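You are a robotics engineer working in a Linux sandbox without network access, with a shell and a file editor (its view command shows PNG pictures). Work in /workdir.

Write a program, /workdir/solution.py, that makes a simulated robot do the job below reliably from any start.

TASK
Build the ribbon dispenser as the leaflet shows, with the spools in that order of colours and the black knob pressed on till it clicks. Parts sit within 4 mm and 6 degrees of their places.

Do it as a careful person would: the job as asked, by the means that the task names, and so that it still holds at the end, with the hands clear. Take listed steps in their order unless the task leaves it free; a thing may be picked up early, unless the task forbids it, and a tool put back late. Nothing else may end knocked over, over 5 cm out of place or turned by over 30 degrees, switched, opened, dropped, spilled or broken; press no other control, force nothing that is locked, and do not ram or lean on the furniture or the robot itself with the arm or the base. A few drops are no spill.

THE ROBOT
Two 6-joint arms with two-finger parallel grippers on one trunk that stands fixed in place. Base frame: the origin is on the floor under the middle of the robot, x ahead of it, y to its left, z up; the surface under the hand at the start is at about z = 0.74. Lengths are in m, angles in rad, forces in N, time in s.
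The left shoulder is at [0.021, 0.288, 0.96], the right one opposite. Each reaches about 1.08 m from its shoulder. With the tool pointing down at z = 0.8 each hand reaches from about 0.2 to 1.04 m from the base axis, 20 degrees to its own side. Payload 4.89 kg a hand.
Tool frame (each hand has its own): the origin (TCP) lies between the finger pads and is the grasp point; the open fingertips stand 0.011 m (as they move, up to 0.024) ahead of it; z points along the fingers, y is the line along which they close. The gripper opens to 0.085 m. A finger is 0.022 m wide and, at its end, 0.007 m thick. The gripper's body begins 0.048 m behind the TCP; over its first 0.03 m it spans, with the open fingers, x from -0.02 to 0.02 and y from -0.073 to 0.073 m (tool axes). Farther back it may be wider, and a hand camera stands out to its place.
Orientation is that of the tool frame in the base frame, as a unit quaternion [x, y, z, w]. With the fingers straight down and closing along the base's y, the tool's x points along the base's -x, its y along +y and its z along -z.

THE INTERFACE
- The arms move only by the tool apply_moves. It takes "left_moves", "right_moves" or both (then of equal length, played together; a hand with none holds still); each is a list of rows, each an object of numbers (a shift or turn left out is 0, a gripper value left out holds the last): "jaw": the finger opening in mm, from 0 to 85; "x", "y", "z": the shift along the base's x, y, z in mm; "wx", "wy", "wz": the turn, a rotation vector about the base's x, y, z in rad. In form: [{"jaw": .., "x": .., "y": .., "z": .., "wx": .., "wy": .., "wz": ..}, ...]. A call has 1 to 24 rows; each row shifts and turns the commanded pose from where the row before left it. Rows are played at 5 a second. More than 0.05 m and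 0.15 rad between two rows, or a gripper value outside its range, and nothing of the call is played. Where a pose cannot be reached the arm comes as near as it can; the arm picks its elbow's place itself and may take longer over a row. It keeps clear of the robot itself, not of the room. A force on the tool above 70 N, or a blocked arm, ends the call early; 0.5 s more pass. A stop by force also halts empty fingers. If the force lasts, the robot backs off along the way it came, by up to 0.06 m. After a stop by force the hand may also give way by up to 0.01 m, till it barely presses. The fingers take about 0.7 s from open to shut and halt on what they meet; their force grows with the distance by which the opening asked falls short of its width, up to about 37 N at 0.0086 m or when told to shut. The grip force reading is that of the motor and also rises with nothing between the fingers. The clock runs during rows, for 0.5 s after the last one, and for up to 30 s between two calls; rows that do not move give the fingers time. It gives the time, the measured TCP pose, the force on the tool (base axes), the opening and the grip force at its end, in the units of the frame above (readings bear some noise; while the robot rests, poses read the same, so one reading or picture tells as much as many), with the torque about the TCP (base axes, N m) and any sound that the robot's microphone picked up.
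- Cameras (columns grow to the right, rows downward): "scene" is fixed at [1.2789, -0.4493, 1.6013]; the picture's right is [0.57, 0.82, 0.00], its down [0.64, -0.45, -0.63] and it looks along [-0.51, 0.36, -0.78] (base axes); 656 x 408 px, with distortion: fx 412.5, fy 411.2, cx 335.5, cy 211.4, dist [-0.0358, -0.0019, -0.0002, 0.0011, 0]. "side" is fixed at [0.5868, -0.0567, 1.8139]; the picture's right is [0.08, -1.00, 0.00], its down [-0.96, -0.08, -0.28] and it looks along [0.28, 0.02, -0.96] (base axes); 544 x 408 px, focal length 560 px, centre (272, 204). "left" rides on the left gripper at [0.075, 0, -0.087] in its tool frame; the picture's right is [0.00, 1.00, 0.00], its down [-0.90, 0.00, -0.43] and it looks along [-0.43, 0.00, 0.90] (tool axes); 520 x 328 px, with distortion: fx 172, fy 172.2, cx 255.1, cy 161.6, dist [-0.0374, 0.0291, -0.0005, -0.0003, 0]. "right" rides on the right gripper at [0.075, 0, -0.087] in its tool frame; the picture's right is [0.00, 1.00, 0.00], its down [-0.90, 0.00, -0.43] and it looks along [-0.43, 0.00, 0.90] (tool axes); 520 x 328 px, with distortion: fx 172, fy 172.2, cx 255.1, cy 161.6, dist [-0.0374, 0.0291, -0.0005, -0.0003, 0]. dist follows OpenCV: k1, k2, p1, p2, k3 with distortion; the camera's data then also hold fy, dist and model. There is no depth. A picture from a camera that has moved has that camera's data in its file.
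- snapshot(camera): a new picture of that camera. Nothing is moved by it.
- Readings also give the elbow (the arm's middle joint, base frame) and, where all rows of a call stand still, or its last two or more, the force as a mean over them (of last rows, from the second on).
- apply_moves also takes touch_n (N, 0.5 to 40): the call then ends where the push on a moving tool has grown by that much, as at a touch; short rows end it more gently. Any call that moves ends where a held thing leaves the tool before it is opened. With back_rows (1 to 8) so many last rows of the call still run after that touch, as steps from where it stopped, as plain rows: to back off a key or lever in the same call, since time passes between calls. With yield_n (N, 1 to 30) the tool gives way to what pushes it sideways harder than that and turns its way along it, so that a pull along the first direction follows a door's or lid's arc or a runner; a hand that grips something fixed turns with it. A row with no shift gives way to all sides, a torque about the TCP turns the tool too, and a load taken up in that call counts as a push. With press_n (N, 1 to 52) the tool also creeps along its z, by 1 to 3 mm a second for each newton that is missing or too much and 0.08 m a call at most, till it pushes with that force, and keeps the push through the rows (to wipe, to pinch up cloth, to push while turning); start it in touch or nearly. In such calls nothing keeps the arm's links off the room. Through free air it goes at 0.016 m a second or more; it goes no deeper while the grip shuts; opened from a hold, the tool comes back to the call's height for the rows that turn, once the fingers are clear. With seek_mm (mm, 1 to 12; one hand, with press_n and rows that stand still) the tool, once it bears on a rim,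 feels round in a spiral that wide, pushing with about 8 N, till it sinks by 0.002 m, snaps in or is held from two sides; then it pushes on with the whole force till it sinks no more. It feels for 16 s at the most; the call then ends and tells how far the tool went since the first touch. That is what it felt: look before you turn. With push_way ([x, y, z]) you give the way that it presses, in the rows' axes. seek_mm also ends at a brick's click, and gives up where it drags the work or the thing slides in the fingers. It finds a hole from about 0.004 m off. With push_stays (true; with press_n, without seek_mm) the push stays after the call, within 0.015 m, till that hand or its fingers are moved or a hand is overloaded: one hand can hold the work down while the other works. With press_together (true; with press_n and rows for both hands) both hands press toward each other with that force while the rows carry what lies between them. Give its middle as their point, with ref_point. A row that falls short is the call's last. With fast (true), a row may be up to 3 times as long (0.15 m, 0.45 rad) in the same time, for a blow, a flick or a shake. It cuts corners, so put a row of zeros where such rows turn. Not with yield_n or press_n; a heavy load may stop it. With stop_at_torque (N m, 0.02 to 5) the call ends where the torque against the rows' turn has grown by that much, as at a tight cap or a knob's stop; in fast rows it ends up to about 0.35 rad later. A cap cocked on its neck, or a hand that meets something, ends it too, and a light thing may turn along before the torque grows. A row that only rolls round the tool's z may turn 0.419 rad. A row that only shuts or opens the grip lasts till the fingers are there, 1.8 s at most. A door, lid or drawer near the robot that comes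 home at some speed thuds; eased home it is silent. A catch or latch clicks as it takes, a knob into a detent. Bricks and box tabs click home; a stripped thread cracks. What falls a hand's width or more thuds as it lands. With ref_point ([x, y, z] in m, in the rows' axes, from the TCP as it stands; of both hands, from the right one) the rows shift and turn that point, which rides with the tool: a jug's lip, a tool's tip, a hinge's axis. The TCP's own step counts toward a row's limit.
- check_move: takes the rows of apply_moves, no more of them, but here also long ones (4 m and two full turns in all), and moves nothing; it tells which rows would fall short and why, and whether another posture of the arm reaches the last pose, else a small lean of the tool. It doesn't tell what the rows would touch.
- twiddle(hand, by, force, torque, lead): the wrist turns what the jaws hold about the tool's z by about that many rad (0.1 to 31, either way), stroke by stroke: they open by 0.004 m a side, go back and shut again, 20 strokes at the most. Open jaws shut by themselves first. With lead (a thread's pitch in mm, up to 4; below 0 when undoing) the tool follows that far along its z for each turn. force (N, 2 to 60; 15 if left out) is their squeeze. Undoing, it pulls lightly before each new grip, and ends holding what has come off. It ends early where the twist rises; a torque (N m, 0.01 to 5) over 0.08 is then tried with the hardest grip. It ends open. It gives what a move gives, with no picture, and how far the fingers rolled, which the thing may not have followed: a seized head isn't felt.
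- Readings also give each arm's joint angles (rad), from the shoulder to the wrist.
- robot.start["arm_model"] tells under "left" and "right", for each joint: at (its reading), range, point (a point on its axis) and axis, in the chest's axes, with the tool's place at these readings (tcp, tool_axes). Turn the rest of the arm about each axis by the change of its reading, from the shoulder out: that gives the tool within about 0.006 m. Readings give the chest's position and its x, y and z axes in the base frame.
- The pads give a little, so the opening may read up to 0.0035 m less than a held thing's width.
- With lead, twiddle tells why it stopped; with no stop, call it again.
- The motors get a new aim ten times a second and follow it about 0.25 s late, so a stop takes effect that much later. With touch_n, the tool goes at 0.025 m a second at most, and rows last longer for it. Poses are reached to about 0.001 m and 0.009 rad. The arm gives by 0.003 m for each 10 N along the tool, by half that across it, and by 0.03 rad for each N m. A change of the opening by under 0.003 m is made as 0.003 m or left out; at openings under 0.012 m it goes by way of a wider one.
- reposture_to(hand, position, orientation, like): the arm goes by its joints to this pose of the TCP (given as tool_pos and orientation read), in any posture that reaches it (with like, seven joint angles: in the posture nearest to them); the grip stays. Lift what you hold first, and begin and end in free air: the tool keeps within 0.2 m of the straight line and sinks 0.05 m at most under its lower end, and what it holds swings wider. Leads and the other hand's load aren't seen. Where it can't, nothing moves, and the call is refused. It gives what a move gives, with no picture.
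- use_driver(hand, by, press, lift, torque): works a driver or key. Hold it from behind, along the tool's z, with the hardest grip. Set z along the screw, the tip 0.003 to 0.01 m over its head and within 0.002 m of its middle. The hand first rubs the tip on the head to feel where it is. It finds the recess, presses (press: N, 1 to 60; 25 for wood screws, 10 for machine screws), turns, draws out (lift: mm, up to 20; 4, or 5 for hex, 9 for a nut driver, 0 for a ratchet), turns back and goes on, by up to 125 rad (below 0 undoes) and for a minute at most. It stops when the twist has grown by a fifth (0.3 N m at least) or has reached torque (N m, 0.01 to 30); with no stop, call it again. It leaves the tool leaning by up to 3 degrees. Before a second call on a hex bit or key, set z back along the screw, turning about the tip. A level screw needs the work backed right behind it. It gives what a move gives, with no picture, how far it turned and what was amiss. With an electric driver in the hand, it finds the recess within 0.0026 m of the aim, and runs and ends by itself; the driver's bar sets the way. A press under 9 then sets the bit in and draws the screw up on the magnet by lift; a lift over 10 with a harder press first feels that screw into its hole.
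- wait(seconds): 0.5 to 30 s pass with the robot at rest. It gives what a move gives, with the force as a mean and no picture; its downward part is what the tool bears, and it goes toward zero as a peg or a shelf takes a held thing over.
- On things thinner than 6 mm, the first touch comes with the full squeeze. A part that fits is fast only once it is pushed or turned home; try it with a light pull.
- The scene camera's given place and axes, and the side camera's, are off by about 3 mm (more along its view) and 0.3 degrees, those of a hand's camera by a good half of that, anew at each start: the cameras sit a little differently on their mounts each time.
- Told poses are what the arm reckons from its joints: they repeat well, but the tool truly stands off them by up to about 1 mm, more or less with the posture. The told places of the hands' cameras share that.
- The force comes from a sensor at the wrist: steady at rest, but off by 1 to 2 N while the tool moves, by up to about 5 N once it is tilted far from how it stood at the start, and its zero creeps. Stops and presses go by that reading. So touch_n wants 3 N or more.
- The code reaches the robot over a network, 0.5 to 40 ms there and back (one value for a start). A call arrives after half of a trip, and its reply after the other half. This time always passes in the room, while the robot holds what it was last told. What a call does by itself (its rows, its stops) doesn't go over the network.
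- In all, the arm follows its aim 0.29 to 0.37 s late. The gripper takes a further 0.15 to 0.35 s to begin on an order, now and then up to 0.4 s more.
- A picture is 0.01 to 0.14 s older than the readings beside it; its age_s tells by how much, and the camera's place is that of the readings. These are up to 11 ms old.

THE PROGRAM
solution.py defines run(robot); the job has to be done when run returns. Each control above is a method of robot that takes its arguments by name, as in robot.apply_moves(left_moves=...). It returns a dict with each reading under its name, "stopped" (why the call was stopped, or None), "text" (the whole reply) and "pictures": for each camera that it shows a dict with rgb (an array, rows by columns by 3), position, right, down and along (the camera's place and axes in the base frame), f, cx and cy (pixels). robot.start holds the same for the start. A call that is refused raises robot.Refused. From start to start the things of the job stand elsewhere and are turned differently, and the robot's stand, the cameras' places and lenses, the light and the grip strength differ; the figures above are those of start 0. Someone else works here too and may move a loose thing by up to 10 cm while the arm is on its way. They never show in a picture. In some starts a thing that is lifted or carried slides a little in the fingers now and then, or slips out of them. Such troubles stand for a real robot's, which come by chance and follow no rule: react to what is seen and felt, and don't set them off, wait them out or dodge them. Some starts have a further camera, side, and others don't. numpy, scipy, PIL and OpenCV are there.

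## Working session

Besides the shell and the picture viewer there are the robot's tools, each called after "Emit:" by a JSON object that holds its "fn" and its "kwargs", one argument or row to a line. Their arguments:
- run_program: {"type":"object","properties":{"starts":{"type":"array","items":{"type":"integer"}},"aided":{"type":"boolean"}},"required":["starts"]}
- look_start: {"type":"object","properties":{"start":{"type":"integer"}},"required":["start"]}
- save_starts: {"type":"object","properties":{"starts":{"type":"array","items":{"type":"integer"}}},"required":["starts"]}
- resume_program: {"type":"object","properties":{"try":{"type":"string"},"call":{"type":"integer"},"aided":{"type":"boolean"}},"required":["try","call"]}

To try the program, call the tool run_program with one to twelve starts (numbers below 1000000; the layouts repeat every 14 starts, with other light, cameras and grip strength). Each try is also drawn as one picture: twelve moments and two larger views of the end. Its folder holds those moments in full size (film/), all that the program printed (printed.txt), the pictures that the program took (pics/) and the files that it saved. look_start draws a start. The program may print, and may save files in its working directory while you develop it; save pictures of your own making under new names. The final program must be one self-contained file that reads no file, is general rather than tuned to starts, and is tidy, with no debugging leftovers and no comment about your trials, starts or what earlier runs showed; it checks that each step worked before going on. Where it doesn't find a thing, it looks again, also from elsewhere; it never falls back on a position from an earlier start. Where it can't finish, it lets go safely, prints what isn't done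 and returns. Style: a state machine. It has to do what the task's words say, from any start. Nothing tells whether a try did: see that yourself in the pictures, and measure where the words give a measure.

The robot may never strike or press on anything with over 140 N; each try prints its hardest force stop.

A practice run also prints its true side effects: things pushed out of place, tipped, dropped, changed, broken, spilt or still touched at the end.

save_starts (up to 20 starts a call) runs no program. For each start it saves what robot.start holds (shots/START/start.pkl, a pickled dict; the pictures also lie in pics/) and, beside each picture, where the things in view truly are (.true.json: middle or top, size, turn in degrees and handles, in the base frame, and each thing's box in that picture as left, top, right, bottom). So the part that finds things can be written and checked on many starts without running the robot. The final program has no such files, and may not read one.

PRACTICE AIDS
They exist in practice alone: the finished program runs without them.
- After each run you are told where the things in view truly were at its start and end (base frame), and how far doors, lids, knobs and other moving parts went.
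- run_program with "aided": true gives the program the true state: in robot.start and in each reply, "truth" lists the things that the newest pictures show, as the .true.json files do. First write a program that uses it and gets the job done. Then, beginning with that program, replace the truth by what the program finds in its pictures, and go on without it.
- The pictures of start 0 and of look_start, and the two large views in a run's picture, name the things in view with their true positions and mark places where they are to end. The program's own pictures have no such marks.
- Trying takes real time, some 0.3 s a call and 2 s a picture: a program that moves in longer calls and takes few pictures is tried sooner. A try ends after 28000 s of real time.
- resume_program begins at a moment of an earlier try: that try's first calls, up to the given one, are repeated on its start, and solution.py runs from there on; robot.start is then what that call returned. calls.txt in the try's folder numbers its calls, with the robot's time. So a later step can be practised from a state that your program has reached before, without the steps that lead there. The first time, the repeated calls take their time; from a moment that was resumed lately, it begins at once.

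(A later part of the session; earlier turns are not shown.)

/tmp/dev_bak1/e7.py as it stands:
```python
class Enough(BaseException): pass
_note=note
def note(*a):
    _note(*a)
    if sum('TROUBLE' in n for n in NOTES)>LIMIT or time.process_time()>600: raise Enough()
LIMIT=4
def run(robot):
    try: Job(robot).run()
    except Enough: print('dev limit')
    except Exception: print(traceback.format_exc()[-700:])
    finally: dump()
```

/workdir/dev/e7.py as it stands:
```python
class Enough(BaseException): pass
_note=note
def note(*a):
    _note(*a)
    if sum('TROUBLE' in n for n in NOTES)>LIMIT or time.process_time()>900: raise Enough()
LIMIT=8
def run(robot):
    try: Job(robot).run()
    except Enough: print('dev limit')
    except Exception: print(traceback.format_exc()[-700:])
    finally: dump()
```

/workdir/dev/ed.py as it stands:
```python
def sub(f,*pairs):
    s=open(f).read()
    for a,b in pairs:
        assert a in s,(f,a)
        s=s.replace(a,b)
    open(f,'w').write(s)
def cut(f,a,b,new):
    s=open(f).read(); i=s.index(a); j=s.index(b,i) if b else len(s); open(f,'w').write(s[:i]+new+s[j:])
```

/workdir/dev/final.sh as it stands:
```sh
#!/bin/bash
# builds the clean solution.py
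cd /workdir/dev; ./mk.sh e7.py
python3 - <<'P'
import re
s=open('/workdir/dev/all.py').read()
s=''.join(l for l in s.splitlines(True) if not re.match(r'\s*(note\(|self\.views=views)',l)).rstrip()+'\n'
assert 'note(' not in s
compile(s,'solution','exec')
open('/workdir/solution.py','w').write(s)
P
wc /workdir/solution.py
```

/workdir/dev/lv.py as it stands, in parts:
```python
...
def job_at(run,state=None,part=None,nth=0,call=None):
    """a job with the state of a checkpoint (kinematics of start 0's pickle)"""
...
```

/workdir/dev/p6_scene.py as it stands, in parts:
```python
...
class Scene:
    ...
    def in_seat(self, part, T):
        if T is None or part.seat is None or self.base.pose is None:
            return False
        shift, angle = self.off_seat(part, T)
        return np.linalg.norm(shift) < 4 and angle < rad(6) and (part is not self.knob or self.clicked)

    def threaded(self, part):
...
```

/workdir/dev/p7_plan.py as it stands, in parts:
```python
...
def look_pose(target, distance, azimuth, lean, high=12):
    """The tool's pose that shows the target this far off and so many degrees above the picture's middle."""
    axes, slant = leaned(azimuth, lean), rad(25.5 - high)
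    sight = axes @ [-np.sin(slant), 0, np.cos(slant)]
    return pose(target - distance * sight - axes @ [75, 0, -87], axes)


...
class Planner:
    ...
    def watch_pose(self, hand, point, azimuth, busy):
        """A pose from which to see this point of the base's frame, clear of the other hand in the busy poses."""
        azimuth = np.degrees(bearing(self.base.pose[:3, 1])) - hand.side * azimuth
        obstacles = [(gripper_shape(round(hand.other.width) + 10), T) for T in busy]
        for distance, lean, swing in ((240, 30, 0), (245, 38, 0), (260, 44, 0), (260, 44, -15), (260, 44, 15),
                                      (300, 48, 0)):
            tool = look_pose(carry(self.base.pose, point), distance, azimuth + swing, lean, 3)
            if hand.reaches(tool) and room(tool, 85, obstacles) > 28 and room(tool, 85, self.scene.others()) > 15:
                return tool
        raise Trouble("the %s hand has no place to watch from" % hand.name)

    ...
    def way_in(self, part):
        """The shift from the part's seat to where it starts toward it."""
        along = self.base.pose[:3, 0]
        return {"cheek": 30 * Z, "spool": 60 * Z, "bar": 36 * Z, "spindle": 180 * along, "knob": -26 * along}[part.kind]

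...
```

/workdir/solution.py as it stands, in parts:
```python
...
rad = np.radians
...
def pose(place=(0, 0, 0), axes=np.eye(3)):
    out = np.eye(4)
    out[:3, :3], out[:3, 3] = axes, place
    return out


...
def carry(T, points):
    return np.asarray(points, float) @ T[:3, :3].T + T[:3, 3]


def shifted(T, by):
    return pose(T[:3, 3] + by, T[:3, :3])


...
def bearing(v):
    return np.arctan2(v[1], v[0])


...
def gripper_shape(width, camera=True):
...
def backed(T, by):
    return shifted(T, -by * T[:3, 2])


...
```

```bash
cd /workdir/dev; cat > /tmp/ed90.py <<'E'
from ed import *
sub('p7_plan.py',('''        azimuth = np.degrees(bearing(self.base.pose[:3, 1])) - hand.side * azimuth
        obstacles = [(gripper_shape(round(hand.other.width) + 10), T) for T in busy]
        for distance, lean, swing in ((240, 30, 0), (245, 38, 0), (260, 44, 0), (260, 44, -15), (260, 44, 15),
                                      (300, 48, 0)):
            tool = look_pose(carry(self.base.pose, point), distance, azimuth + swing, lean, 3)
''','''        ahead = np.degrees(bearing(self.base.pose[:3, 1]))
        obstacles = [(gripper_shape(round(hand.other.width) + 10), T) for T in busy]
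        for distance, lean, swing in ((240, 30, 0), (245, 38, 0), (260, 44, 0), (260, 44, 15), (260, 44, -15),
                                      (300, 48, 0), (300, 48, 15), (300, 48, 30), (330, 50, 0), (360, 52, 0)):
            tool = look_pose(carry(self.base.pose, point), distance, ahead - hand.side * (azimuth + swing), lean, 3)
'''))
sub('p6_scene.py',('''        return np.linalg.norm(shift) < 4 and angle < rad(6) and (part is not self.knob or self.clicked)
''','''        within = (4, 8, 8) if part is self.spindle else 4      # of a threaded spindle only the ends show
        return np.linalg.norm(shift / within) < 1 and angle < rad(6) and (part is not self.knob or self.clicked)
'''))
E
./py /tmp/ed90.py; ./final.sh; awk 'length>120' ../solution.py | wc -l; cat > /tmp/a3.py <<'E'
from lv import *
for run,call in (('024_start133',665),('024_start137',652),('024_start143',796)):
    job=job_at(run,call=call); s=job.scene; plan=job.plan
    hand=job.right if job.right.held else job.left
    part=hand.held; job.rig.reading=dict(job.rig.reading); job.rig.reading[hand.name+"_grip_width"]=.0116
    seat,way=plan.seat(hand),plan.way_in(part)
    busy=[shifted(seat,k*way) for k in (0,.5,1)]+[backed(seat,45)]
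    print(plan.watch_pose(hand.other,part.seat[:3,3]+20*Z,45,busy)[:3,3], s.in_seat(s.spindle,shifted(job.base.pose@s.spindle.seat,5.6*Z)), s.in_seat(s.spindle,shifted(job.base.pose@s.spindle.seat,5*Y)))
E
./py /tmp/a3.py; sed -n 1,335p ../solution.py
```

```text
 1955 12289 99395 /workdir/solution.py
0
[651.9 144.8 894.6] True False
[652.3 109.8 895.3] True False
[656.7  46.4 895.8] True False
"""Builds the ribbon dispenser from its kit, as the leaflet shows.

The hand cameras find the parts by fitting their edge models. The base is slid to where both hands reach it and
serves to calibrate the cameras. Each part is then taken, passed on or turned over if need be, measured in the
fingers, fitted by touch and checked by sight. Job is the state machine. Lengths are in mm.
"""
from collections import Counter
from copy import copy
from enum import Enum
from functools import cached_property, lru_cache, partial
from itertools import combinations, islice, product

import cv2
import numpy as np
from scipy.linalg import eigvalsh
from scipy.optimize import linear_sum_assignment
from scipy.spatial import ConvexHull
from scipy.spatial.transform import Rotation

X, Y, Z = np.eye(3)
rad = np.radians
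DOWN = np.diag([-1.0, 1.0, -1.0])


# ---------------------------------------------------------------- poses (4 x 4, lengths in mm)

def unit(v):
    return np.asarray(v, float) / max(np.linalg.norm(v), 1e-9)


def turn(vector):
    return cv2.Rodrigues(np.asarray(vector, float))[0]


def turn_of(matrix):
    return cv2.Rodrigues(np.ascontiguousarray(matrix[:3, :3]))[0][:, 0]


def pose(place=(0, 0, 0), axes=np.eye(3)):
    out = np.eye(4)
    out[:3, :3], out[:3, 3] = axes, place
    return out


def inv(T):
    return pose(-T[:3, :3].T @ T[:3, 3], T[:3, :3].T)


def carry(T, points):
    return np.asarray(points, float) @ T[:3, :3].T + T[:3, 3]


def shifted(T, by):
    return pose(T[:3, 3] + by, T[:3, :3])


def frame_zy(z, y):
    """Axes with this z, and y as near to the given one as can be."""
    z = unit(z)
    x = unit(np.cross(y, z))
    return np.stack([x, np.cross(z, x), z], 1)


def heading(angle):
    return np.array([np.cos(angle), np.sin(angle), 0.0])


def bearing(v):
    return np.arctan2(v[1], v[0])


def wrap(angle):
    return (angle + np.pi) % (2 * np.pi) - np.pi


def angle_between(a, b):
    return np.arccos(np.clip(unit(a) @ unit(b), -1, 1))


def gap(A, B):
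    """Distance and angle between two poses."""
    return np.linalg.norm(A[:3, 3] - B[:3, 3]), np.linalg.norm(turn_of(A @ inv(B)))


def spread_directions(count):
    z = 1 - (2 * np.arange(count) + 1) / count
    return np.array([np.sqrt(1 - h * h) * heading(2.39996 * k) + h * Z for k, h in enumerate(z)])


SIGHTS = spread_directions(240)


# ---------------------------------------------------------------- shapes

class Shape:
    """Edges to look for in pictures, convex solids that hide them, and marks that show the thing's colour."""

    def __init__(self, marks=(), spacing=2.0):
        self.marks, self.spacing = np.array(marks, float), spacing
        self.points, self.ways = np.zeros((0, 3)), np.zeros((0, 3))
        self.barrels, self.solids, self.radius = [], [], 0.0

    def edge(self, a, b):
        a, b = np.asarray(a, float), np.asarray(b, float)
        length = np.linalg.norm(b - a)
        count = max(1, int((length - 2) / self.spacing))
        margin = min(0.5, 1.2 / length)
        share = margin + (1 - 2 * margin) * (np.arange(count) + 0.5) / count
        self.points = np.vstack([self.points, a + share[:, None] * (b - a)])
        self.ways = np.vstack([self.ways, np.tile((b - a) / length, (count, 1))])

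    def loop(self, corners):
        for a, b in zip(corners, np.roll(corners, -1, 0)):
            self.edge(a, b)

    def ring(self, middle, axis, radius):
        u, v, _ = frame_zy(axis, np.roll(axis, 1)).T
        at = np.linspace(0, 2 * np.pi, max(16, int(8 * radius / self.spacing)), endpoint=False)[:, None]
        self.points = np.vstack([self.points, middle + radius * (np.cos(at) * u + np.sin(at) * v)])
        self.ways = np.vstack([self.ways, np.cos(at) * v - np.sin(at) * u])

    def solid(self, corners):
        corners = np.asarray(corners, float)
        planes = np.unique(ConvexHull(corners).equations.round(6), axis=0)
        self.solids.append((planes, corners))
        self.radius = max(self.radius, np.linalg.norm(corners, axis=1).max())

    def block(self, low, high):
        self.solid([(x, y, z) for x in (low[0], high[0]) for y in (low[1], high[1]) for z in (low[2], high[2])])

    def barrel(self, z0, z1, radius, rims=True):
        """A cylinder about z."""
        self.barrels.append((np.eye(4), z0, z1, radius))
        self.solid([radius * heading(a) + z * Z for a in np.arange(24) * np.pi / 12 for z in (z0, z1)])
        if rims:
            self.ring(z0 * Z, Z, radius)
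            self.ring(z1 * Z, Z, radius)

    def add(self, shape, T):
        self.points = np.vstack([self.points, carry(T, shape.points)])
        self.ways = np.vstack([self.ways, shape.ways @ T[:3, :3].T])
        self.barrels += [(T @ at, *size) for at, *size in shape.barrels]
        for _, corners in shape.solids:
            self.solid(carry(T, corners))

    def outline(self, eye):
        """All edge points and their directions, with the barrels' contours as seen from the eye."""
        points, ways = [self.points], [self.ways]
        for T, z0, z1, radius in self.barrels:
            seen_from = carry(inv(T), eye)
            reach = np.hypot(*seen_from[:2])
            if reach > 1.2 * radius:
                heights = np.linspace(z0 + 1.5, z1 - 1.5, max(2, int((z1 - z0) / self.spacing)))[:, None]
                for side in (-1, 1):
                    flank = radius * heading(bearing(seen_from) + side * np.arccos(radius / reach))
                    points.append(carry(T, flank + heights * Z))
                    ways.append(np.tile(T[:3, 2], (len(heights), 1)))
        return np.vstack(points), np.vstack(ways)

    @cached_property
    def aspects(self):
        """For each of the SIGHTS, an even sample of the edge points seen from there, and their directions."""
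        samples = []
        for eye in 400 * SIGHTS:
            points, ways = self.outline(eye)
            seen = np.flatnonzero(~self.hides(eye, points, -0.4))
            seen = seen[np.linspace(0, len(seen) - 1, 56).astype(int)] if len(seen) else np.zeros(56, int)
            samples.append((points[seen], ways[seen]))
        return np.array(samples).swapaxes(0, 1)

    def distance(self, points):
        """About how far the nearest of the points lies outside the solids."""
        return min((points @ planes[:, :3].T + planes[:, 3]).max(1).min(initial=99) for planes, _ in self.solids)

    def lowest(self, T):
        return min(carry(T, corners)[:, 2].min() for _, corners in self.solids)

    def hides(self, eye, points, grow):
        """Which of the points the solids, grown by that much, hide from the eye."""
        hidden, rays = np.zeros(len(points), bool), eye - points
        passing = points + rays * np.clip(-(points * rays).sum(1) / (rays * rays).sum(1), 0, 1)[:, None]
        near = np.flatnonzero(np.linalg.norm(passing, axis=1) < self.radius + 2 * abs(grow))
        for planes, _ in self.solids if len(near) else ():
            start = points[near] @ planes[:, :3].T + planes[:, 3] - grow
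            slope = (eye @ planes[:, :3].T + planes[:, 3] - grow) - start
            cut = -start / np.where(np.abs(slope) < 1e-9, 1e-9, slope)
            enters = np.where(slope < 0, cut, 0).max(1).clip(0)
            leaves = np.where(slope >= 0, cut, 1).min(1).clip(None, 1)
            hidden[near] |= enters < leaves
        return hidden


# ---------------------------------------------------------------- the kit
# The base's frame lies on its top face: x along it to the right, y away from the ruler strip.

PLATE = np.array([96.0, 57.0, 20.0])      # half length, half width, thickness
MORTISE = np.array([70.4, 0.7, 0.0])      # the middle of the right one
AXLE = np.array([0.0, 17.1, 26.3])        # the middle of the spindle's line
NOTCH = np.array([0.0, -29.2, 18.0])      # the middle of the guide bar
PITCH = 26.2                              # from spool to spool
RAILS = 24.2                              # half the width over the cradle's rails
LAST_PUSH = 57.0                          # how much of its way the spindle goes let go, guided by the bores
ALONG_AXLE = frame_zy(X, Y)
TABLE = 740.0
BOARD = 6.0                               # the thickness of the boards that the parts lie on
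OVER_ALL = 88.0                           # the height above the table that clears the kit, built or not


def base_shape():
    shape = Shape(list(product((-85, -45, 0, 45, 85), (-35, -14, 50), (0,))))
    long, wide, thick = PLATE
    shape.block((-long, -wide, -thick), (long, wide, 0))
    shape.loop([(-long, -wide, 0), (long, -wide, 0), (long, wide, 0), (-long, wide, 0)])
    shape.loop([(-90.6, -44.9, 0.4), (90.6, -44.9, 0.4), (90.6, -56.6, 0.4), (-90.6, -56.6, 0.4)])
    for side in (-1, 1):
        shape.loop([MORTISE * [side, 1, 1] + (6.35 * a, 20.45 * b, 0) for a, b in ((-1, -1), (1, -1), (1, 1), (-1, 1))])
        rail = [(AXLE[1] + side * y, z) for y, z in ((RAILS, 0), (RAILS, 7.8), (19.7, 7.8), (11, 0))]
        shape.solid([(x, y, z) for x in (-63.4, 63.4) for y, z in rail])
        for y, z in rail[:3]:
            shape.edge((-63.4, y, z), (63.4, y, z))
        for x in (-63.4, 63.4):
            shape.loop([(x, y, z) for y, z in rail])
    for x in PITCH * (np.arange(4) - 1.5):
        shape.block((x - 1.5, AXLE[1] - 20, 0), (x + 1.5, AXLE[1] + 20, 11))
        for side in (-1.5, 1.5):
            shape.edge((x + side, AXLE[1] - 20, 11), (x + side, AXLE[1] + 20, 11))
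    return shape


def cheek_shape():
    """x runs through it, y from the hook to the back, z up from the shoulder over the tenon."""
    shape = Shape([(0, y, z) for y, z in ((-39, 18), (-33, 5), (-15, 8), (-14, 24), (0, 16), (0, 34), (16, 8), (16, 41),
                                          (35, 8), (34, 30), (-12, -7), (12, -7))])
    crown = [(-23.4, 24.5), (-3.9, 42.2), (10.3, 48.4), (23.3, 48.3), (36.2, 42.5), (43, 30.4)]
    rim = [(-20, 0), (-42.8, 0), (-42.8, 26), (-36.4, 26), (-36.4, 11.9), (-23.4, 11.9)] + crown + [(43, 0), (20, 0)]
    shape.solid([(x, y, z) for x in (-6, 6) for y, z in crown + [(43, 0), (-23.4, 0)]])
    shape.block((-6, -20, -14), (6, 20, 1))
    shape.block((-6, -42.8, 0), (6, -22, 11.9))
    shape.block((-6, -42.8, 0), (6, -36.4, 26))
    for x in (-6, 6):
        for a, b in zip(rim, rim[1:]):
            shape.edge((x, *a), (x, *b))
        shape.ring(np.array([x, 16.3, 26.4]), X, 6.3)
    for y, z in rim[1:7] + rim[-2:-1]:
        shape.edge((-6, y, z), (6, y, z))
    return shape


def spool_shape():
    shape = Shape([20.5 * heading(k * np.pi / 8) for k in range(16)])
    shape.barrel(9.3, 11, 26)
    shape.barrel(-11, -9.3, 26)
    shape.barrel(-11, 11, 24.1, rims=False)
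    shape.barrels = [(np.eye(4), -9.3, 9.3, 24.1)]      # only the ribbon between the flanges shows a contour
    for z, radius in product((-11, 11), (12, 7.4)):
        shape.ring(z * Z, Z, radius)
    return shape


def spindle_shape():
    """The head is at +z."""
    shape = Shape([z * Z for z in np.linspace(-82, 83, 12)])
    shape.barrel(-87, 76.4, 6, rims=False)
    shape.barrel(76.4, 90, 12)
    shape.ring(-90 * Z, Z, 3)
    return shape


def bar_shape():
    shape = Shape([z * Z for z in np.linspace(-75, 75, 12)])
    shape.barrel(-77.5, 77.5, 6, rims=False)
    shape.barrel(77.5, 81.2, 8.4)
    shape.barrel(-81.2, -77.5, 8.4)
    return shape


def knob_shape():
    """The cap is at +z, the socket at -z."""
    shape = Shape(list(product((-5, 5), repeat=3)), 1.5)
    shape.barrel(-8, 6, 12.4)
    for low, high in (((12.4, 6), (9.4, 10)), ((11, -10), (12.4, -8))):
        shape.solid([r * heading(a) + z * Z for a in np.arange(24) * np.pi / 12 for r, z in (low, high)])
    for radius, z in ((9.4, 10), (11, -10), (6.1, -10), (5.9, -10)):
        shape.ring(z * Z, Z, radius)
    return shape


def on_leaflet(right, up):
    """A point of the printed sheet. The leaflet's frame is in the middle of its lower edge, y away from the reader."""
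    return np.array([right, up * np.sin(rad(30)), up * np.cos(rad(30))])


def leaflet_shape():
    shape = Shape([on_leaflet(151.5 + right, up) for right in (-36, -18, 0, 18, 38) for up in (52, 72, 88)], 4)
    shape.solid([on_leaflet(right, up) + Y for right in (-210, 210) for up in (0, 305)]
                + [(right, 193, 0) for right in (-210, 210)])
    shape.loop([on_leaflet(*at) for at in ((106, 40), (197, 40), (197, 94), (106, 94))])
    shape.loop([on_leaflet(*at) for at in ((-210, 2), (210, 2), (210, 300), (-210, 300))])
    shape.edge(on_leaflet(-202, 143), on_leaflet(202, 143))
    for right in (-101.3, 0, 101.3):
        shape.edge(on_leaflet(right, 10), on_leaflet(right, 275))
    return shape


def tip_ahead(width):
    """How far the fingertips stand ahead of the tool's origin at this opening."""
    return np.sqrt(57.5 ** 2 - (width / 2 - 5.7) ** 2) - 33


@lru_cache(None)
def gripper_shape(width, camera=True):
    shape = Shape()
    half, tip = width / 2, tip_ahead(width)
    links = ((11.5, ((half, tip), (half + 8, tip), (half, tip - 38), (half + 16, tip - 38))),
             (14, ((half + 2, tip - 36), (half + 16, tip - 34), (half + 32, tip - 58), (half + 26, tip - 68),
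                   (half + 1, tip - 50))),
             (20, ((half + 1, tip - 39), (half + 14, tip - 42), (6, -78), (20, -82))),
             (14, ((half + 20, tip - 58), (half + 32, tip - 58), (28, -85), (66, -92))))
    for side in (-1, 1):
        for depth, profile in links:
            shape.solid([(x, side * y, z) for x in (-depth, depth) for y, z in profile])
    body = ((20, -63), (37, -85), (42, -240))
    shape.solid([(side * x, y, z) for side in (-1, 1) for y in (-36, 36) for x, z in body])
    if camera:
        shape.block((60, -17, -122), (105, 17, -87))
    return shape


@lru_cache(None)
def gripper_cloud(width):
    points = np.array([a + s * (b - a) for _, corners in gripper_shape(width).solids
                       for a, b in combinations(corners, 2) for s in np.linspace(0, 1, 9)])
    return points[np.unique((points / 3).round(), axis=0, return_index=True)[1]]
```

```bash
cd /workdir/dev; cp ../solution.py old/final_d.py; grep -n "note(\|pickle\|open(\|truth" ../solution.py
```

```text
1342:        def is_open(hand, grasp, way):
1490:            if floor < ground + 0.8 or (best and cost > best[0]) or not is_open(hand, grasp):
```

Emit:
{"fn": "run_program", "kwargs": {
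  "starts": [145,146,147,148,149,150,151,152,153,154,155,156],
  "aided": false
}}

```text
start 145: the program ran to its end; ended at 924 s after 580 calls; force stops 0; side effects: none; picture: runs/025_start145/film.png
truly, at the start (base frame, m): dispenser base middle [0.838, 0.03, 0.755], turned -107.0 degrees; purple satin spool middle [0.804, 0.399, 0.757], turned -67.0 degrees; teal satin spool middle [0.894, 0.219, 0.757], turned -90.0 degrees; yellow satin spool middle [0.901, 0.379, 0.757], turned 8.0 degrees; pink satin spool middle [0.777, 0.187, 0.757], turned 3.0 degrees; red satin spool middle [0.983, 0.296, 0.751], turned -11.0 degrees; beech cheek middle [0.884, -0.177, 0.777], turned -91.0 degrees; beech cheek middle [0.883, -0.237, 0.777], turned -91.0 degrees; spindle middle [0.802, -0.255, 0.76], turned -1.0 degrees; brass guide bar middle [0.748, -0.254, 0.76], turned 179.0 degrees; end knob middle [1.025, -0.294, 0.75], turned -156.0 degrees; frame board middle [0.833, -0.261, 0.749], turned -91.0 degrees
truly, at the end (base frame, m): dispenser base middle [0.766, 0.017, 0.755], turned -89.0 degrees; purple satin spool middle [0.782, 0.069, 0.786], turned 1.0 degrees; teal satin spool middle [0.782, 0.043, 0.786], turned 1.0 degrees; yellow satin spool middle [0.783, 0.017, 0.785], turned -179.0 degrees; pink satin spool middle [0.784, -0.009, 0.786], turned -179.0 degrees; red satin spool middle [0.783, -0.035, 0.786], turned -179.0 degrees; beech cheek middle [0.765, 0.086, 0.777], turned -89.0 degrees; beech cheek middle [0.768, -0.053, 0.777], turned -89.0 degrees; spindle middle [0.782, 0.017, 0.785], turned 1.0 degrees; brass guide bar middle [0.736, 0.016, 0.778], turned 1.0 degrees; end knob middle [0.781, 0.104, 0.785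], turned 1.0 degrees
The ribbon dispenser is built.

start 146: the program ran to its end; ended at 826 s after 560 calls; force stops 0; side effects: none; picture: runs/025_start146/film.png
truly, at the start (base frame, m): dispenser base middle [0.887, -0.028, 0.755], turned -30.0 degrees; purple satin spool middle [0.815, 0.358, 0.757], turned -118.0 degrees; teal satin spool middle [0.896, 0.151, 0.754], turned -92.0 degrees; yellow satin spool middle [0.899, 0.379, 0.757], turned -87.0 degrees; pink satin spool middle [0.8, 0.145, 0.754], turned 27.0 degrees; red satin spool middle [0.952, 0.299, 0.755], turned 167.0 degrees; beech cheek middle [0.913, -0.189, 0.777], turned -87.0 degrees; beech cheek middle [0.916, -0.249, 0.777], turned -87.0 degrees; spindle middle [0.836, -0.273, 0.76], turned 3.0 degrees; brass guide bar middle [0.782, -0.275, 0.76], turned -177.0 degrees; end knob middle [0.72, -0.26, 0.75], turned 65.0 degrees; frame board middle [0.867, -0.276, 0.749], turned -87.0 degrees
truly, at the end (base frame, m): dispenser base middle [0.766, -0.018, 0.755], turned -90.0 degrees; purple satin spool middle [0.782, 0.034, 0.786], turned 1.0 degrees; teal satin spool middle [0.784, 0.008, 0.786], turned 0.0 degrees; yellow satin spool middle [0.784, -0.018, 0.786], turned -180.0 degrees; pink satin spool middle [0.783, -0.044, 0.786], turned -180.0 degrees; red satin spool middle [0.783, -0.07, 0.785], turned 0.0 degrees; beech cheek middle [0.767, 0.052, 0.777], turned -90.0 degrees; beech cheek middle [0.767, -0.088, 0.777], turned -90.0 degrees; spindle middle [0.783, -0.018, 0.785], turned 0.0 degrees; brass guide bar middle [0.737, -0.018, 0.778], turned 0.0 degrees; end knob middle [0.783, 0.07, 0.785], turned -180.0 degrees
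The ribbon dispenser is built.

start 147: the program ran to its end; ended at 920 s after 599 calls; force stops 0; side effects: none; picture: runs/025_start147/film.png
truly, at the start (base frame, m): dispenser base middle [0.86, -0.017, 0.755], turned -180.0 degrees; purple satin spool middle [0.798, 0.339, 0.757], turned -127.0 degrees; teal satin spool middle [0.911, 0.21, 0.757], turned 75.0 degrees; yellow satin spool middle [0.877, 0.367, 0.757], turned -102.0 degrees; pink satin spool middle [0.78, 0.225, 0.757], turned -163.0 degrees; red satin spool middle [0.985, 0.272, 0.751], turned 178.0 degrees; beech cheek middle [0.907, -0.182, 0.777], turned -90.0 degrees; beech cheek middle [0.907, -0.242, 0.777], turned -90.0 degrees; spindle middle [0.826, -0.262, 0.76], turned 0.0 degrees; brass guide bar middle [0.772, -0.262, 0.76], turned -180.0 degrees; end knob middle [0.977, -0.322, 0.753], turned -160.0 degrees; frame board middle [0.857, -0.267, 0.749], turned -90.0 degrees
truly, at the end (base frame, m): dispenser base middle [0.766, -0.007, 0.755], turned -91.0 degrees; purple satin spool middle [0.784, 0.045, 0.785], turned -1.0 degrees; teal satin spool middle [0.782, 0.019, 0.786], turned 0.0 degrees; yellow satin spool middle [0.783, -0.007, 0.785], turned 0.0 degrees; pink satin spool middle [0.783, -0.033, 0.785], turned 180.0 degrees; red satin spool middle [0.782, -0.059, 0.785], turned -1.0 degrees; beech cheek middle [0.767, 0.062, 0.777], turned -91.0 degrees; beech cheek middle [0.766, -0.077, 0.777], turned -90.0 degrees; spindle middle [0.783, -0.007, 0.785], turned 0.0 degrees; brass guide bar middle [0.737, -0.007, 0.778], turned 0.0 degrees; end knob middle [0.783, 0.08, 0.785], turned 0.0 degrees
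The ribbon dispenser is built.

start 148: the program ran to its end; ended at 841 s after 545 calls; force stops 0; side effects: none; picture: runs/025_start148/film.png
truly, at the start (base frame, m): dispenser base middle [0.79, 0.012, 0.755], turned -41.0 degrees; purple satin spool middle [0.76, 0.345, 0.757], turned -90.0 degrees; teal satin spool middle [0.85, 0.168, 0.755], turned -139.0 degrees; yellow satin spool middle [0.775, 0.417, 0.757], turned 10.0 degrees; pink satin spool middle [0.759, 0.237, 0.757], turned -157.0 degrees; red satin spool middle [0.873, 0.282, 0.757], turned -86.0 degrees; beech cheek middle [0.85, -0.178, 0.777], turned -91.0 degrees; beech cheek middle [0.849, -0.238, 0.777], turned -91.0 degrees; spindle middle [0.768, -0.257, 0.76], turned -1.0 degrees; brass guide bar middle [0.714, -0.256, 0.76], turned 179.0 degrees; end knob middle [0.893, -0.358, 0.756], turned 138.0 degrees; frame board middle [0.799, -0.262, 0.749], turned -91.0 degrees; spool board middle [0.802, 0.303, 0.743], turned -90.0 degrees
truly, at the end (base frame, m): dispenser base middle [0.765, 0.006, 0.755], turned -90.0 degrees; purple satin spool middle [0.781, 0.059, 0.786], turned 1.0 degrees; teal satin spool middle [0.783, 0.033, 0.786], turned 1.0 degrees; yellow satin spool middle [0.782, 0.007, 0.785], turned 180.0 degrees; pink satin spool middle [0.781, -0.019, 0.785], turned -180.0 degrees; red satin spool middle [0.783, -0.046, 0.786], turned -180.0 degrees; beech cheek middle [0.766, 0.076, 0.777], turned -90.0 degrees; beech cheek middle [0.767, -0.063, 0.777], turned -90.0 degrees; spindle middle [0.782, 0.006, 0.785], turned 0.0 degrees; brass guide bar middle [0.736, 0.006, 0.778], turned 0.0 degrees; end knob middle [0.782, 0.094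, 0.785], turned -180.0 degrees
The ribbon dispenser is built.

start 149: the program ran to its end; ended at 1209 s after 634 calls; force stops 0; side effects: none; picture: runs/025_start149/film.png
truly, at the start (base frame, m): dispenser base middle [0.905, -0.067, 0.755], turned -25.0 degrees; purple satin spool middle [0.825, 0.303, 0.757], turned 30.0 degrees; teal satin spool middle [0.818, 0.207, 0.757], turned 45.0 degrees; yellow satin spool middle [0.93, 0.368, 0.757], turned 149.0 degrees; pink satin spool middle [0.768, 0.08, 0.751], turned -169.0 degrees; red satin spool middle [0.954, 0.267, 0.754], turned -176.0 degrees; beech cheek middle [0.904, -0.234, 0.777], turned -94.0 degrees; beech cheek middle [0.899, -0.294, 0.777], turned -94.0 degrees; spindle middle [0.817, -0.308, 0.76], turned -4.0 degrees; brass guide bar middle [0.763, -0.304, 0.76], turned 176.0 degrees; end knob middle [1.042, -0.305, 0.75], turned -82.0 degrees
truly, at the end (base frame, m): dispenser base middle [0.764, -0.039, 0.755], turned -89.0 degrees; purple satin spool middle [0.78, 0.014, 0.786], turned 1.0 degrees; teal satin spool middle [0.781, -0.012, 0.785], turned 1.0 degrees; yellow satin spool middle [0.78, -0.038, 0.786], turned 3.0 degrees; pink satin spool middle [0.782, -0.062, 0.787], turned 170.0 degrees; red satin spool middle [0.784, -0.097, 0.785], turned 3.0 degrees; beech cheek middle [0.763, 0.031, 0.777], turned -89.0 degrees; beech cheek middle [0.714, -0.029, 0.766], turned -133.0 degrees; spindle middle [0.781, -0.096, 0.809], turned -44.0 degrees; brass guide bar middle [0.762, -0.305, 0.76], turned 175.0 degrees; end knob middle [1.042, -0.305, 0.75], turned -82.0 degrees
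Not fitted: knob, guide bar (the base is not to be seen).

start 150: the program ran to its end; ended at 974 s after 626 calls; force stops 0; side effects: none; picture: runs/025_start150/film.png
truly, at the start (base frame, m): dispenser base middle [0.861, -0.093, 0.755], turned -124.0 degrees; purple satin spool middle [0.82, 0.303, 0.757], turned 175.0 degrees; teal satin spool middle [0.895, 0.066, 0.756], turned 8.0 degrees; yellow satin spool middle [0.898, 0.279, 0.757], turned -90.0 degrees; pink satin spool middle [0.766, 0.086, 0.756], turned -81.0 degrees; red satin spool middle [0.903, 0.179, 0.757], turned 24.0 degrees; beech cheek middle [0.907, -0.282, 0.777], turned -90.0 degrees; beech cheek middle [0.907, -0.342, 0.777], turned -90.0 degrees; spindle middle [0.826, -0.362, 0.76], turned 0.0 degrees; brass guide bar middle [0.772, -0.362, 0.76], turned -180.0 degrees; end knob middle [0.933, -0.411, 0.756], turned -51.0 degrees; spool board middle [0.856, 0.195, 0.743], turned -90.0 degrees
truly, at the end (base frame, m): dispenser base middle [0.765, -0.078, 0.755], turned -90.0 degrees; purple satin spool middle [0.782, -0.026, 0.785], turned 180.0 degrees; teal satin spool middle [0.781, -0.052, 0.786], turned 0.0 degrees; yellow satin spool middle [0.782, -0.078, 0.786], turned 0.0 degrees; pink satin spool middle [0.781, -0.104, 0.785], turned 180.0 degrees; red satin spool middle [0.781, -0.13, 0.785], turned 180.0 degrees; beech cheek middle [0.766, -0.008, 0.777], turned -90.0 degrees; beech cheek middle [0.766, -0.148, 0.777], turned -90.0 degrees; spindle middle [0.782, -0.079, 0.785], turned 0.0 degrees; brass guide bar middle [0.736, -0.078, 0.778], turned 0.0 degrees; end knob middle [0.782, 0.009, 0.785], turned 0.0 degrees
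The ribbon dispenser is built.

start 151: the program ran to its end; ended at 894 s after 602 calls; force stops 0; side effects: none; picture: runs/025_start151/film.png
truly, at the start (base frame, m): dispenser base middle [0.859, -0.024, 0.755], turned 40.0 degrees; purple satin spool middle [0.831, 0.299, 0.757], turned -92.0 degrees; teal satin spool middle [0.911, 0.171, 0.757], turned -92.0 degrees; yellow satin spool middle [0.917, 0.338, 0.757], turned -92.0 degrees; pink satin spool middle [0.829, 0.215, 0.757], turned -92.0 degrees; red satin spool middle [0.945, 0.258, 0.757], turned 37.0 degrees; beech cheek middle [0.907, -0.232, 0.777], turned -90.0 degrees; beech cheek middle [0.907, -0.292, 0.777], turned -90.0 degrees; spindle middle [0.826, -0.312, 0.76], turned 0.0 degrees; brass guide bar middle [0.772, -0.312, 0.76], turned -180.0 degrees; end knob middle [0.709, -0.275, 0.75], turned -95.0 degrees; spool board middle [0.872, 0.256, 0.743], turned -92.0 degrees; frame board middle [0.857, -0.317, 0.749], turned -90.0 degrees
truly, at the end (base frame, m): dispenser base middle [0.766, -0.032, 0.755], turned -89.0 degrees; purple satin spool middle [0.781, 0.02, 0.785], turned 1.0 degrees; teal satin spool middle [0.783, -0.006, 0.786], turned 1.0 degrees; yellow satin spool middle [0.783, -0.032, 0.785], turned 1.0 degrees; pink satin spool middle [0.783, -0.057, 0.785], turned 1.0 degrees; red satin spool middle [0.783, -0.084, 0.785], turned -179.0 degrees; beech cheek middle [0.766, 0.038, 0.777], turned -89.0 degrees; beech cheek middle [0.769, -0.102, 0.777], turned -89.0 degrees; spindle middle [0.783, -0.033, 0.785], turned 1.0 degrees; brass guide bar middle [0.737, -0.032, 0.778], turned 1.0 degrees; end knob middle [0.781, 0.055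, 0.785], turned 1.0 degrees
The ribbon dispenser is built.

start 152: the program ran to its end; ended at 835 s after 543 calls; force stops 0; side effects: none; picture: runs/025_start152/film.png
truly, at the start (base frame, m): dispenser base middle [0.837, -0.008, 0.755], turned -75.0 degrees; purple satin spool middle [0.752, 0.353, 0.757], turned -92.0 degrees; teal satin spool middle [0.785, 0.18, 0.756], turned 50.0 degrees; yellow satin spool middle [0.854, 0.409, 0.757], turned -85.0 degrees; pink satin spool middle [0.749, 0.269, 0.757], turned -92.0 degrees; red satin spool middle [0.887, 0.307, 0.755], turned -169.0 degrees; beech cheek middle [0.857, -0.182, 0.777], turned -90.0 degrees; beech cheek middle [0.857, -0.242, 0.777], turned -90.0 degrees; spindle middle [0.776, -0.262, 0.76], turned 0.0 degrees; brass guide bar middle [0.722, -0.262, 0.76], turned -180.0 degrees; end knob middle [0.833, -0.326, 0.756], turned 68.0 degrees; spool board middle [0.792, 0.31, 0.743], turned -92.0 degrees; frame board middle [0.807, -0.267, 0.749], turned -90.0 degrees
truly, at the end (base frame, m): dispenser base middle [0.765, -0.031, 0.755], turned -90.0 degrees; purple satin spool middle [0.781, 0.021, 0.786], turned 0.0 degrees; teal satin spool middle [0.782, -0.005, 0.785], turned -180.0 degrees; yellow satin spool middle [0.783, -0.03, 0.786], turned -180.0 degrees; pink satin spool middle [0.782, -0.056, 0.786], turned 0.0 degrees; red satin spool middle [0.783, -0.083, 0.786], turned 0.0 degrees; beech cheek middle [0.766, 0.04, 0.777], turned -90.0 degrees; beech cheek middle [0.767, -0.1, 0.777], turned -90.0 degrees; spindle middle [0.782, -0.031, 0.785], turned 0.0 degrees; brass guide bar middle [0.737, -0.031, 0.778], turned 0.0 degrees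; end knob middle [0.782, 0.057, 0.785], turned -180.0 degrees
The ribbon dispenser is built.

start 153: the program ran to its end; ended at 1197 s after 748 calls; force stops 0; side effects: none; picture: runs/025_start153/film.png
truly, at the start (base frame, m): dispenser base middle [0.767, -0.106, 0.755], turned 178.0 degrees; purple satin spool middle [0.789, 0.292, 0.757], turned 98.0 degrees; teal satin spool middle [0.865, 0.112, 0.757], turned -21.0 degrees; yellow satin spool middle [0.861, 0.283, 0.757], turned -93.0 degrees; pink satin spool middle [0.738, 0.126, 0.757], turned -96.0 degrees; red satin spool middle [0.84, 0.208, 0.757], turned 153.0 degrees; beech cheek middle [0.841, -0.265, 0.777], turned -86.0 degrees; beech cheek middle [0.846, -0.325, 0.777], turned -86.0 degrees; spindle middle [0.766, -0.351, 0.76], turned 4.0 degrees; brass guide bar middle [0.713, -0.355, 0.76], turned -176.0 degrees; end knob middle [0.944, -0.47, 0.75], turned 30.0 degrees; spool board middle [0.815, 0.201, 0.743], turned -93.0 degrees; frame board middle [0.798, -0.353, 0.749], turned -86.0 degrees
truly, at the end (base frame, m): dispenser base middle [0.767, -0.072, 0.755], turned -90.0 degrees; purple satin spool middle [0.785, -0.02, 0.786], turned 180.0 degrees; teal satin spool middle [0.783, -0.046, 0.785], turned 0.0 degrees; yellow satin spool middle [0.784, -0.072, 0.785], turned -1.0 degrees; pink satin spool middle [0.785, -0.098, 0.785], turned 0.0 degrees; red satin spool middle [0.783, -0.124, 0.785], turned 0.0 degrees; beech cheek middle [0.768, -0.002, 0.777], turned -90.0 degrees; beech cheek middle [0.768, -0.142, 0.777], turned -90.0 degrees; spindle middle [0.784, -0.073, 0.785], turned 0.0 degrees; brass guide bar middle [0.738,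 -0.073, 0.778], turned 0.0 degrees; end knob middle [0.784, 0.015, 0.785], turned 180.0 degrees
The ribbon dispenser is built.

start 154: the program ran to its end; ended at 876 s after 553 calls; force stops 0; side effects: none; picture: runs/025_start154/film.png
truly, at the start (base frame, m): dispenser base middle [0.86, -0.036, 0.755], turned -37.0 degrees; purple satin spool middle [0.796, 0.323, 0.757], turned -57.0 degrees; teal satin spool middle [0.852, 0.141, 0.757], turned -79.0 degrees; yellow satin spool middle [0.888, 0.361, 0.757], turned 167.0 degrees; pink satin spool middle [0.76, 0.208, 0.755], turned 63.0 degrees; red satin spool middle [0.909, 0.23, 0.757], turned -5.0 degrees; beech cheek middle [0.915, -0.232, 0.777], turned -90.0 degrees; beech cheek middle [0.915, -0.292, 0.777], turned -90.0 degrees; spindle middle [0.834, -0.312, 0.76], turned 0.0 degrees; brass guide bar middle [0.78, -0.312, 0.76], turned 180.0 degrees; end knob middle [0.965, -0.426, 0.756], turned 131.0 degrees; spool board middle [0.852, 0.253, 0.743], turned -90.0 degrees; frame board middle [0.865, -0.317, 0.749], turned -90.0 degrees
truly, at the end (base frame, m): dispenser base middle [0.764, -0.026, 0.755], turned -90.0 degrees; purple satin spool middle [0.781, 0.026, 0.785], turned -180.0 degrees; teal satin spool middle [0.782, 0.0, 0.786], turned 0.0 degrees; yellow satin spool middle [0.782, -0.026, 0.785], turned 0.0 degrees; pink satin spool middle [0.78, -0.051, 0.785], turned -180.0 degrees; red satin spool middle [0.781, -0.078, 0.785], turned -180.0 degrees; beech cheek middle [0.765, 0.044, 0.777], turned -90.0 degrees; beech cheek middle [0.765, -0.096, 0.777], turned -90.0 degrees; spindle middle [0.781, -0.026, 0.785], turned 0.0 degrees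; brass guide bar middle [0.735, -0.025, 0.778], turned 0.0 degrees; end knob middle [0.78, 0.062, 0.785], turned -180.0 degrees
The ribbon dispenser is built.

start 155: the program ran to its end; ended at 914 s after 588 calls; force stops 0; side effects: none; picture: runs/025_start155/film.png
truly, at the start (base frame, m): dispenser base middle [0.85, -0.004, 0.755], turned -123.0 degrees; purple satin spool middle [0.759, 0.358, 0.757], turned -90.0 degrees; teal satin spool middle [0.788, 0.177, 0.755], turned -164.0 degrees; yellow satin spool middle [0.88, 0.397, 0.757], turned -86.0 degrees; pink satin spool middle [0.758, 0.274, 0.757], turned -90.0 degrees; red satin spool middle [0.889, 0.254, 0.756], turned 125.0 degrees; beech cheek middle [0.849, -0.172, 0.777], turned -88.0 degrees; beech cheek middle [0.85, -0.232, 0.777], turned -88.0 degrees; spindle middle [0.77, -0.255, 0.76], turned 2.0 degrees; brass guide bar middle [0.716, -0.256, 0.76], turned -178.0 degrees; end knob middle [0.981, -0.303, 0.75], turned -173.0 degrees; spool board middle [0.801, 0.315, 0.743], turned -90.0 degrees; frame board middle [0.801, -0.259, 0.749], turned -88.0 degrees
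truly, at the end (base frame, m): dispenser base middle [0.767, 0.008, 0.755], turned -90.0 degrees; purple satin spool middle [0.784, 0.06, 0.785], turned 0.0 degrees; teal satin spool middle [0.785, 0.034, 0.786], turned 0.0 degrees; yellow satin spool middle [0.785, 0.009, 0.785], turned 180.0 degrees; pink satin spool middle [0.784, -0.017, 0.785], turned 0.0 degrees; red satin spool middle [0.784, -0.044, 0.785], turned 0.0 degrees; beech cheek middle [0.768, 0.078, 0.777], turned -90.0 degrees; beech cheek middle [0.768, -0.062, 0.777], turned -90.0 degrees; spindle middle [0.784, 0.008, 0.785], turned 0.0 degrees; brass guide bar middle [0.738, 0.009, 0.778], turned 0.0 degrees; end knob middle [0.784, 0.096, 0.785], turned 0.0 degrees
The ribbon dispenser is built.

start 156: the program ran to its end; ended at 797 s after 531 calls; force stops 0; side effects: none; picture: runs/025_start156/film.png
truly, at the start (base frame, m): dispenser base middle [0.803, -0.048, 0.755], turned -87.0 degrees; purple satin spool middle [0.775, 0.291, 0.757], turned -80.0 degrees; teal satin spool middle [0.787, 0.099, 0.754], turned -75.0 degrees; yellow satin spool middle [0.788, 0.364, 0.757], turned 16.0 degrees; pink satin spool middle [0.87, 0.104, 0.751], turned 121.0 degrees; red satin spool middle [0.918, 0.257, 0.755], turned 153.0 degrees; beech cheek middle [0.857, -0.232, 0.777], turned -90.0 degrees; beech cheek middle [0.857, -0.292, 0.777], turned -90.0 degrees; spindle middle [0.776, -0.312, 0.76], turned 0.0 degrees; brass guide bar middle [0.722, -0.312, 0.76], turned -180.0 degrees; end knob middle [0.661, -0.294, 0.75], turned 62.0 degrees; frame board middle [0.807, -0.317, 0.749], turned -90.0 degrees; spool board middle [0.824, 0.257, 0.743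], turned -80.0 degrees
truly, at the end (base frame, m): dispenser base middle [0.803, -0.048, 0.755], turned -87.0 degrees; purple satin spool middle [0.818, 0.005, 0.785], turned 3.0 degrees; teal satin spool middle [0.818, -0.021, 0.785], turned 2.0 degrees; yellow satin spool middle [0.82, -0.047, 0.786], turned -177.0 degrees; pink satin spool middle [0.822, -0.073, 0.786], turned -177.0 degrees; red satin spool middle [0.822, -0.1, 0.785], turned 3.0 degrees; beech cheek middle [0.8, 0.022, 0.777], turned -87.0 degrees; beech cheek middle [0.808, -0.118, 0.777], turned -87.0 degrees; spindle middle [0.82, -0.048, 0.785], turned 3.0 degrees; brass guide bar middle [0.774, -0.049, 0.778], turned 3.0 degrees; end knob middle [0.815, 0.04, 0.785], turned -177.0 degrees
The ribbon dispenser is built.
```

View /workdir/runs/025_start149/film.png

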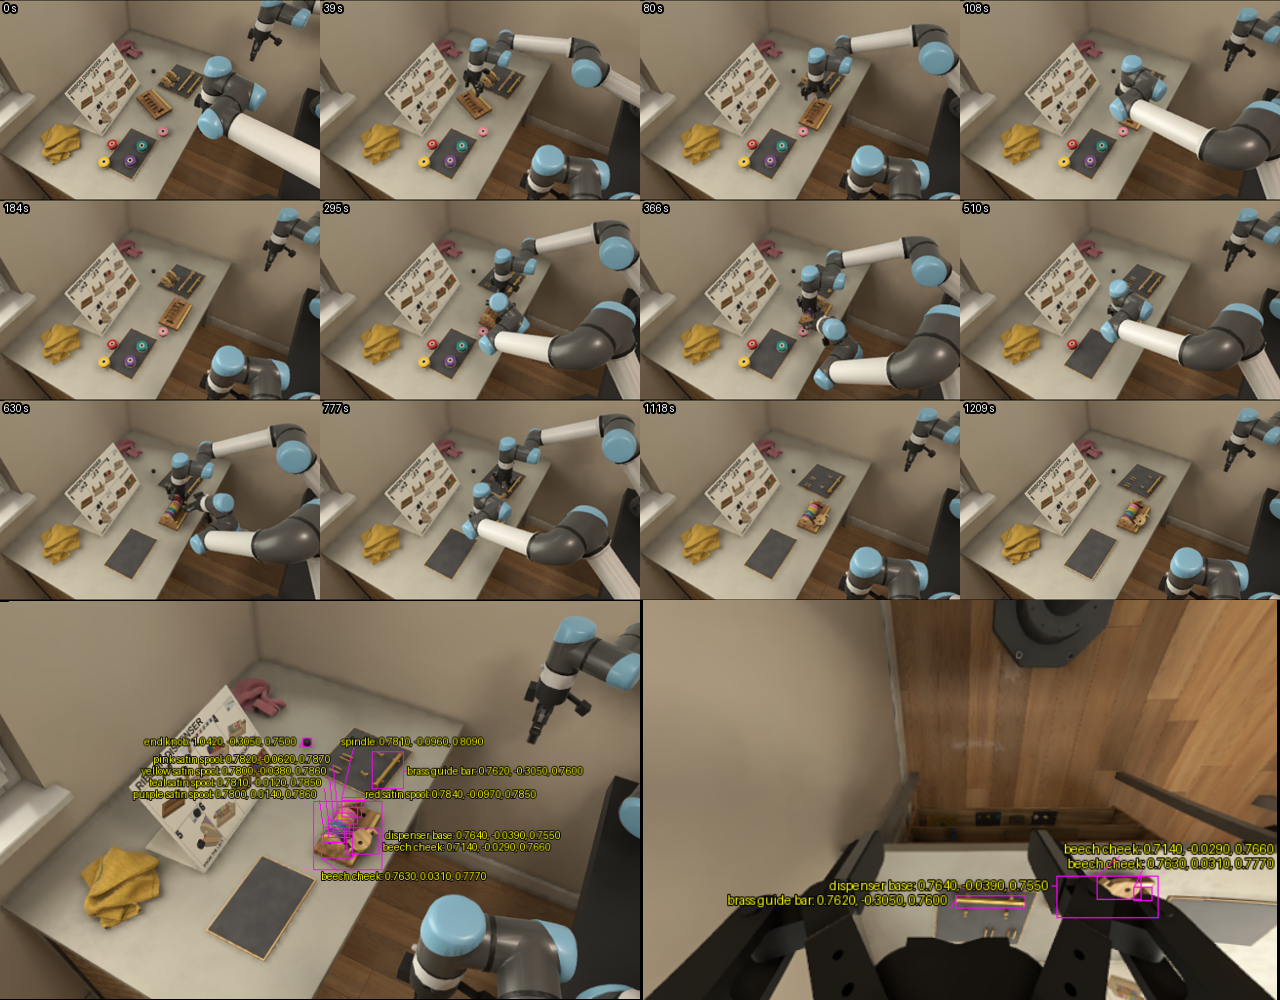

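```bash
cd /workdir/runs/025_start149; ls . film | head -50; ls pics | wc -l; cat printed.txt; wc calls.txt; sed -n 430,560p calls.txt | cut -c1-170
```

```text
.:
calls.txt
film
film.png
pics
printed.txt
solution.py

film:
00_0s.png
01_39s.png
02_80s.png
03_108s.png
04_184s.png
05_295s.png
06_366s.png
07_510s.png
08_630s.png
09_777s.png
10_1118s.png
11_1209s.png
416
Not fitted: knob, guide bar (the base is not to be seen).
  634  2536 14508 calls.txt
430 679.2 s snapshot
431 679.3 s snapshot
432 682.0 s apply_moves
433 682.9 s apply_moves
434 683.8 s apply_moves
435 684.6 s apply_moves
436 685.5 s apply_moves
437 686.4 s apply_moves
438 687.2 s apply_moves
439 690.9 s apply_moves
440 693.4 s apply_moves
441 695.4 s apply_moves
442 696.9 s apply_moves
443 698.1 s apply_moves
444 699.2 s apply_moves
445 716.5 s apply_moves
446 718.1 s apply_moves
447 720.0 s apply_moves
448 720.9 s apply_moves
449 724.6 s apply_moves
450 724.6 s snapshot
451 724.7 s snapshot
452 729.2 s apply_moves
453 730.0 s apply_moves
454 730.9 s apply_moves
455 731.8 s apply_moves
456 732.6 s apply_moves
457 733.5 s apply_moves
458 734.4 s apply_moves
459 734.4 s snapshot
460 734.4 s snapshot
461 737.0 s apply_moves
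462 737.8 s apply_moves
463 738.7 s apply_moves
464 739.6 s apply_moves
465 740.4 s apply_moves
466 741.3 s apply_moves
467 745.0 s apply_moves
468 747.4 s apply_moves
469 749.5 s apply_moves
470 751.2 s apply_moves
471 752.3 s apply_moves
472 769.7 s apply_moves
473 774.4 s apply_moves
474 775.7 s apply_moves
475 776.9 s apply_moves
476 782.4 s apply_moves
477 783.3 s apply_moves
478 785.7 s apply_moves
479 787.8 s apply_moves
480 789.5 s apply_moves
481 792.3 s apply_moves
482 794.1 s apply_moves
483 795.8 s apply_moves
484 797.5 s apply_moves
485 797.5 s snapshot
486 797.5 s snapshot
487 801.4 s apply_moves
488 804.8 s apply_moves
489 806.1 s apply_moves
490 809.1 s apply_moves
491 811.6 s apply_moves
492 811.6 s snapshot
493 813.3 s apply_moves
494 813.3 s snapshot
495 815.1 s apply_moves
496 815.1 s snapshot
497 818.0 s apply_moves
498 820.2 s apply_moves
499 820.2 s snapshot
500 821.9 s apply_moves
501 821.9 s snapshot
502 824.0 s apply_moves
503 824.0 s snapshot
504 825.4 s apply_moves
505 825.4 s snapshot
506 857.8 s apply_moves
507 861.0 s apply_moves
508 861.0 s snapshot
509 863.4 s apply_moves
510 863.4 s snapshot
511 866.0 s apply_moves
512 866.0 s snapshot
513 868.7 s apply_moves
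514 871.0 s apply_moves
515 871.0 s snapshot
516 872.5 s apply_moves
517 872.5 s snapshot
518 874.5 s apply_moves
519 874.5 s snapshot
520 875.8 s apply_moves
521 875.8 s snapshot
522 902.5 s apply_moves
523 904.7 s apply_moves
524 904.7 s snapshot
525 906.2 s apply_moves
526 906.2 s snapshot
527 907.9 s apply_moves
528 907.9 s snapshot
529 911.5 s apply_moves
530 914.0 s apply_moves
531 914.0 s snapshot
532 915.4 s apply_moves
533 915.4 s snapshot
534 917.5 s apply_moves
535 917.5 s snapshot
536 918.8 s apply_moves
537 918.8 s snapshot
538 948.3 s apply_moves
539 950.5 s apply_moves
540 950.5 s snapshot
541 952.9 s apply_moves
542 952.9 s snapshot
543 954.7 s apply_moves
544 954.7 s snapshot
545 957.1 s apply_moves
546 959.2 s apply_moves
547 959.2 s snapshot
548 960.8 s apply_moves
549 960.8 s snapshot
550 962.8 s apply_moves
551 962.8 s snapshot
552 964.1 s apply_moves
553 964.1 s snapshot
554 991.3 s apply_moves
555 993.8 s apply_moves
556 993.8 s snapshot
557 995.2 s apply_moves
558 995.2 s snapshot
559 997.0 s apply_moves
560 997.0 s snapshot
```

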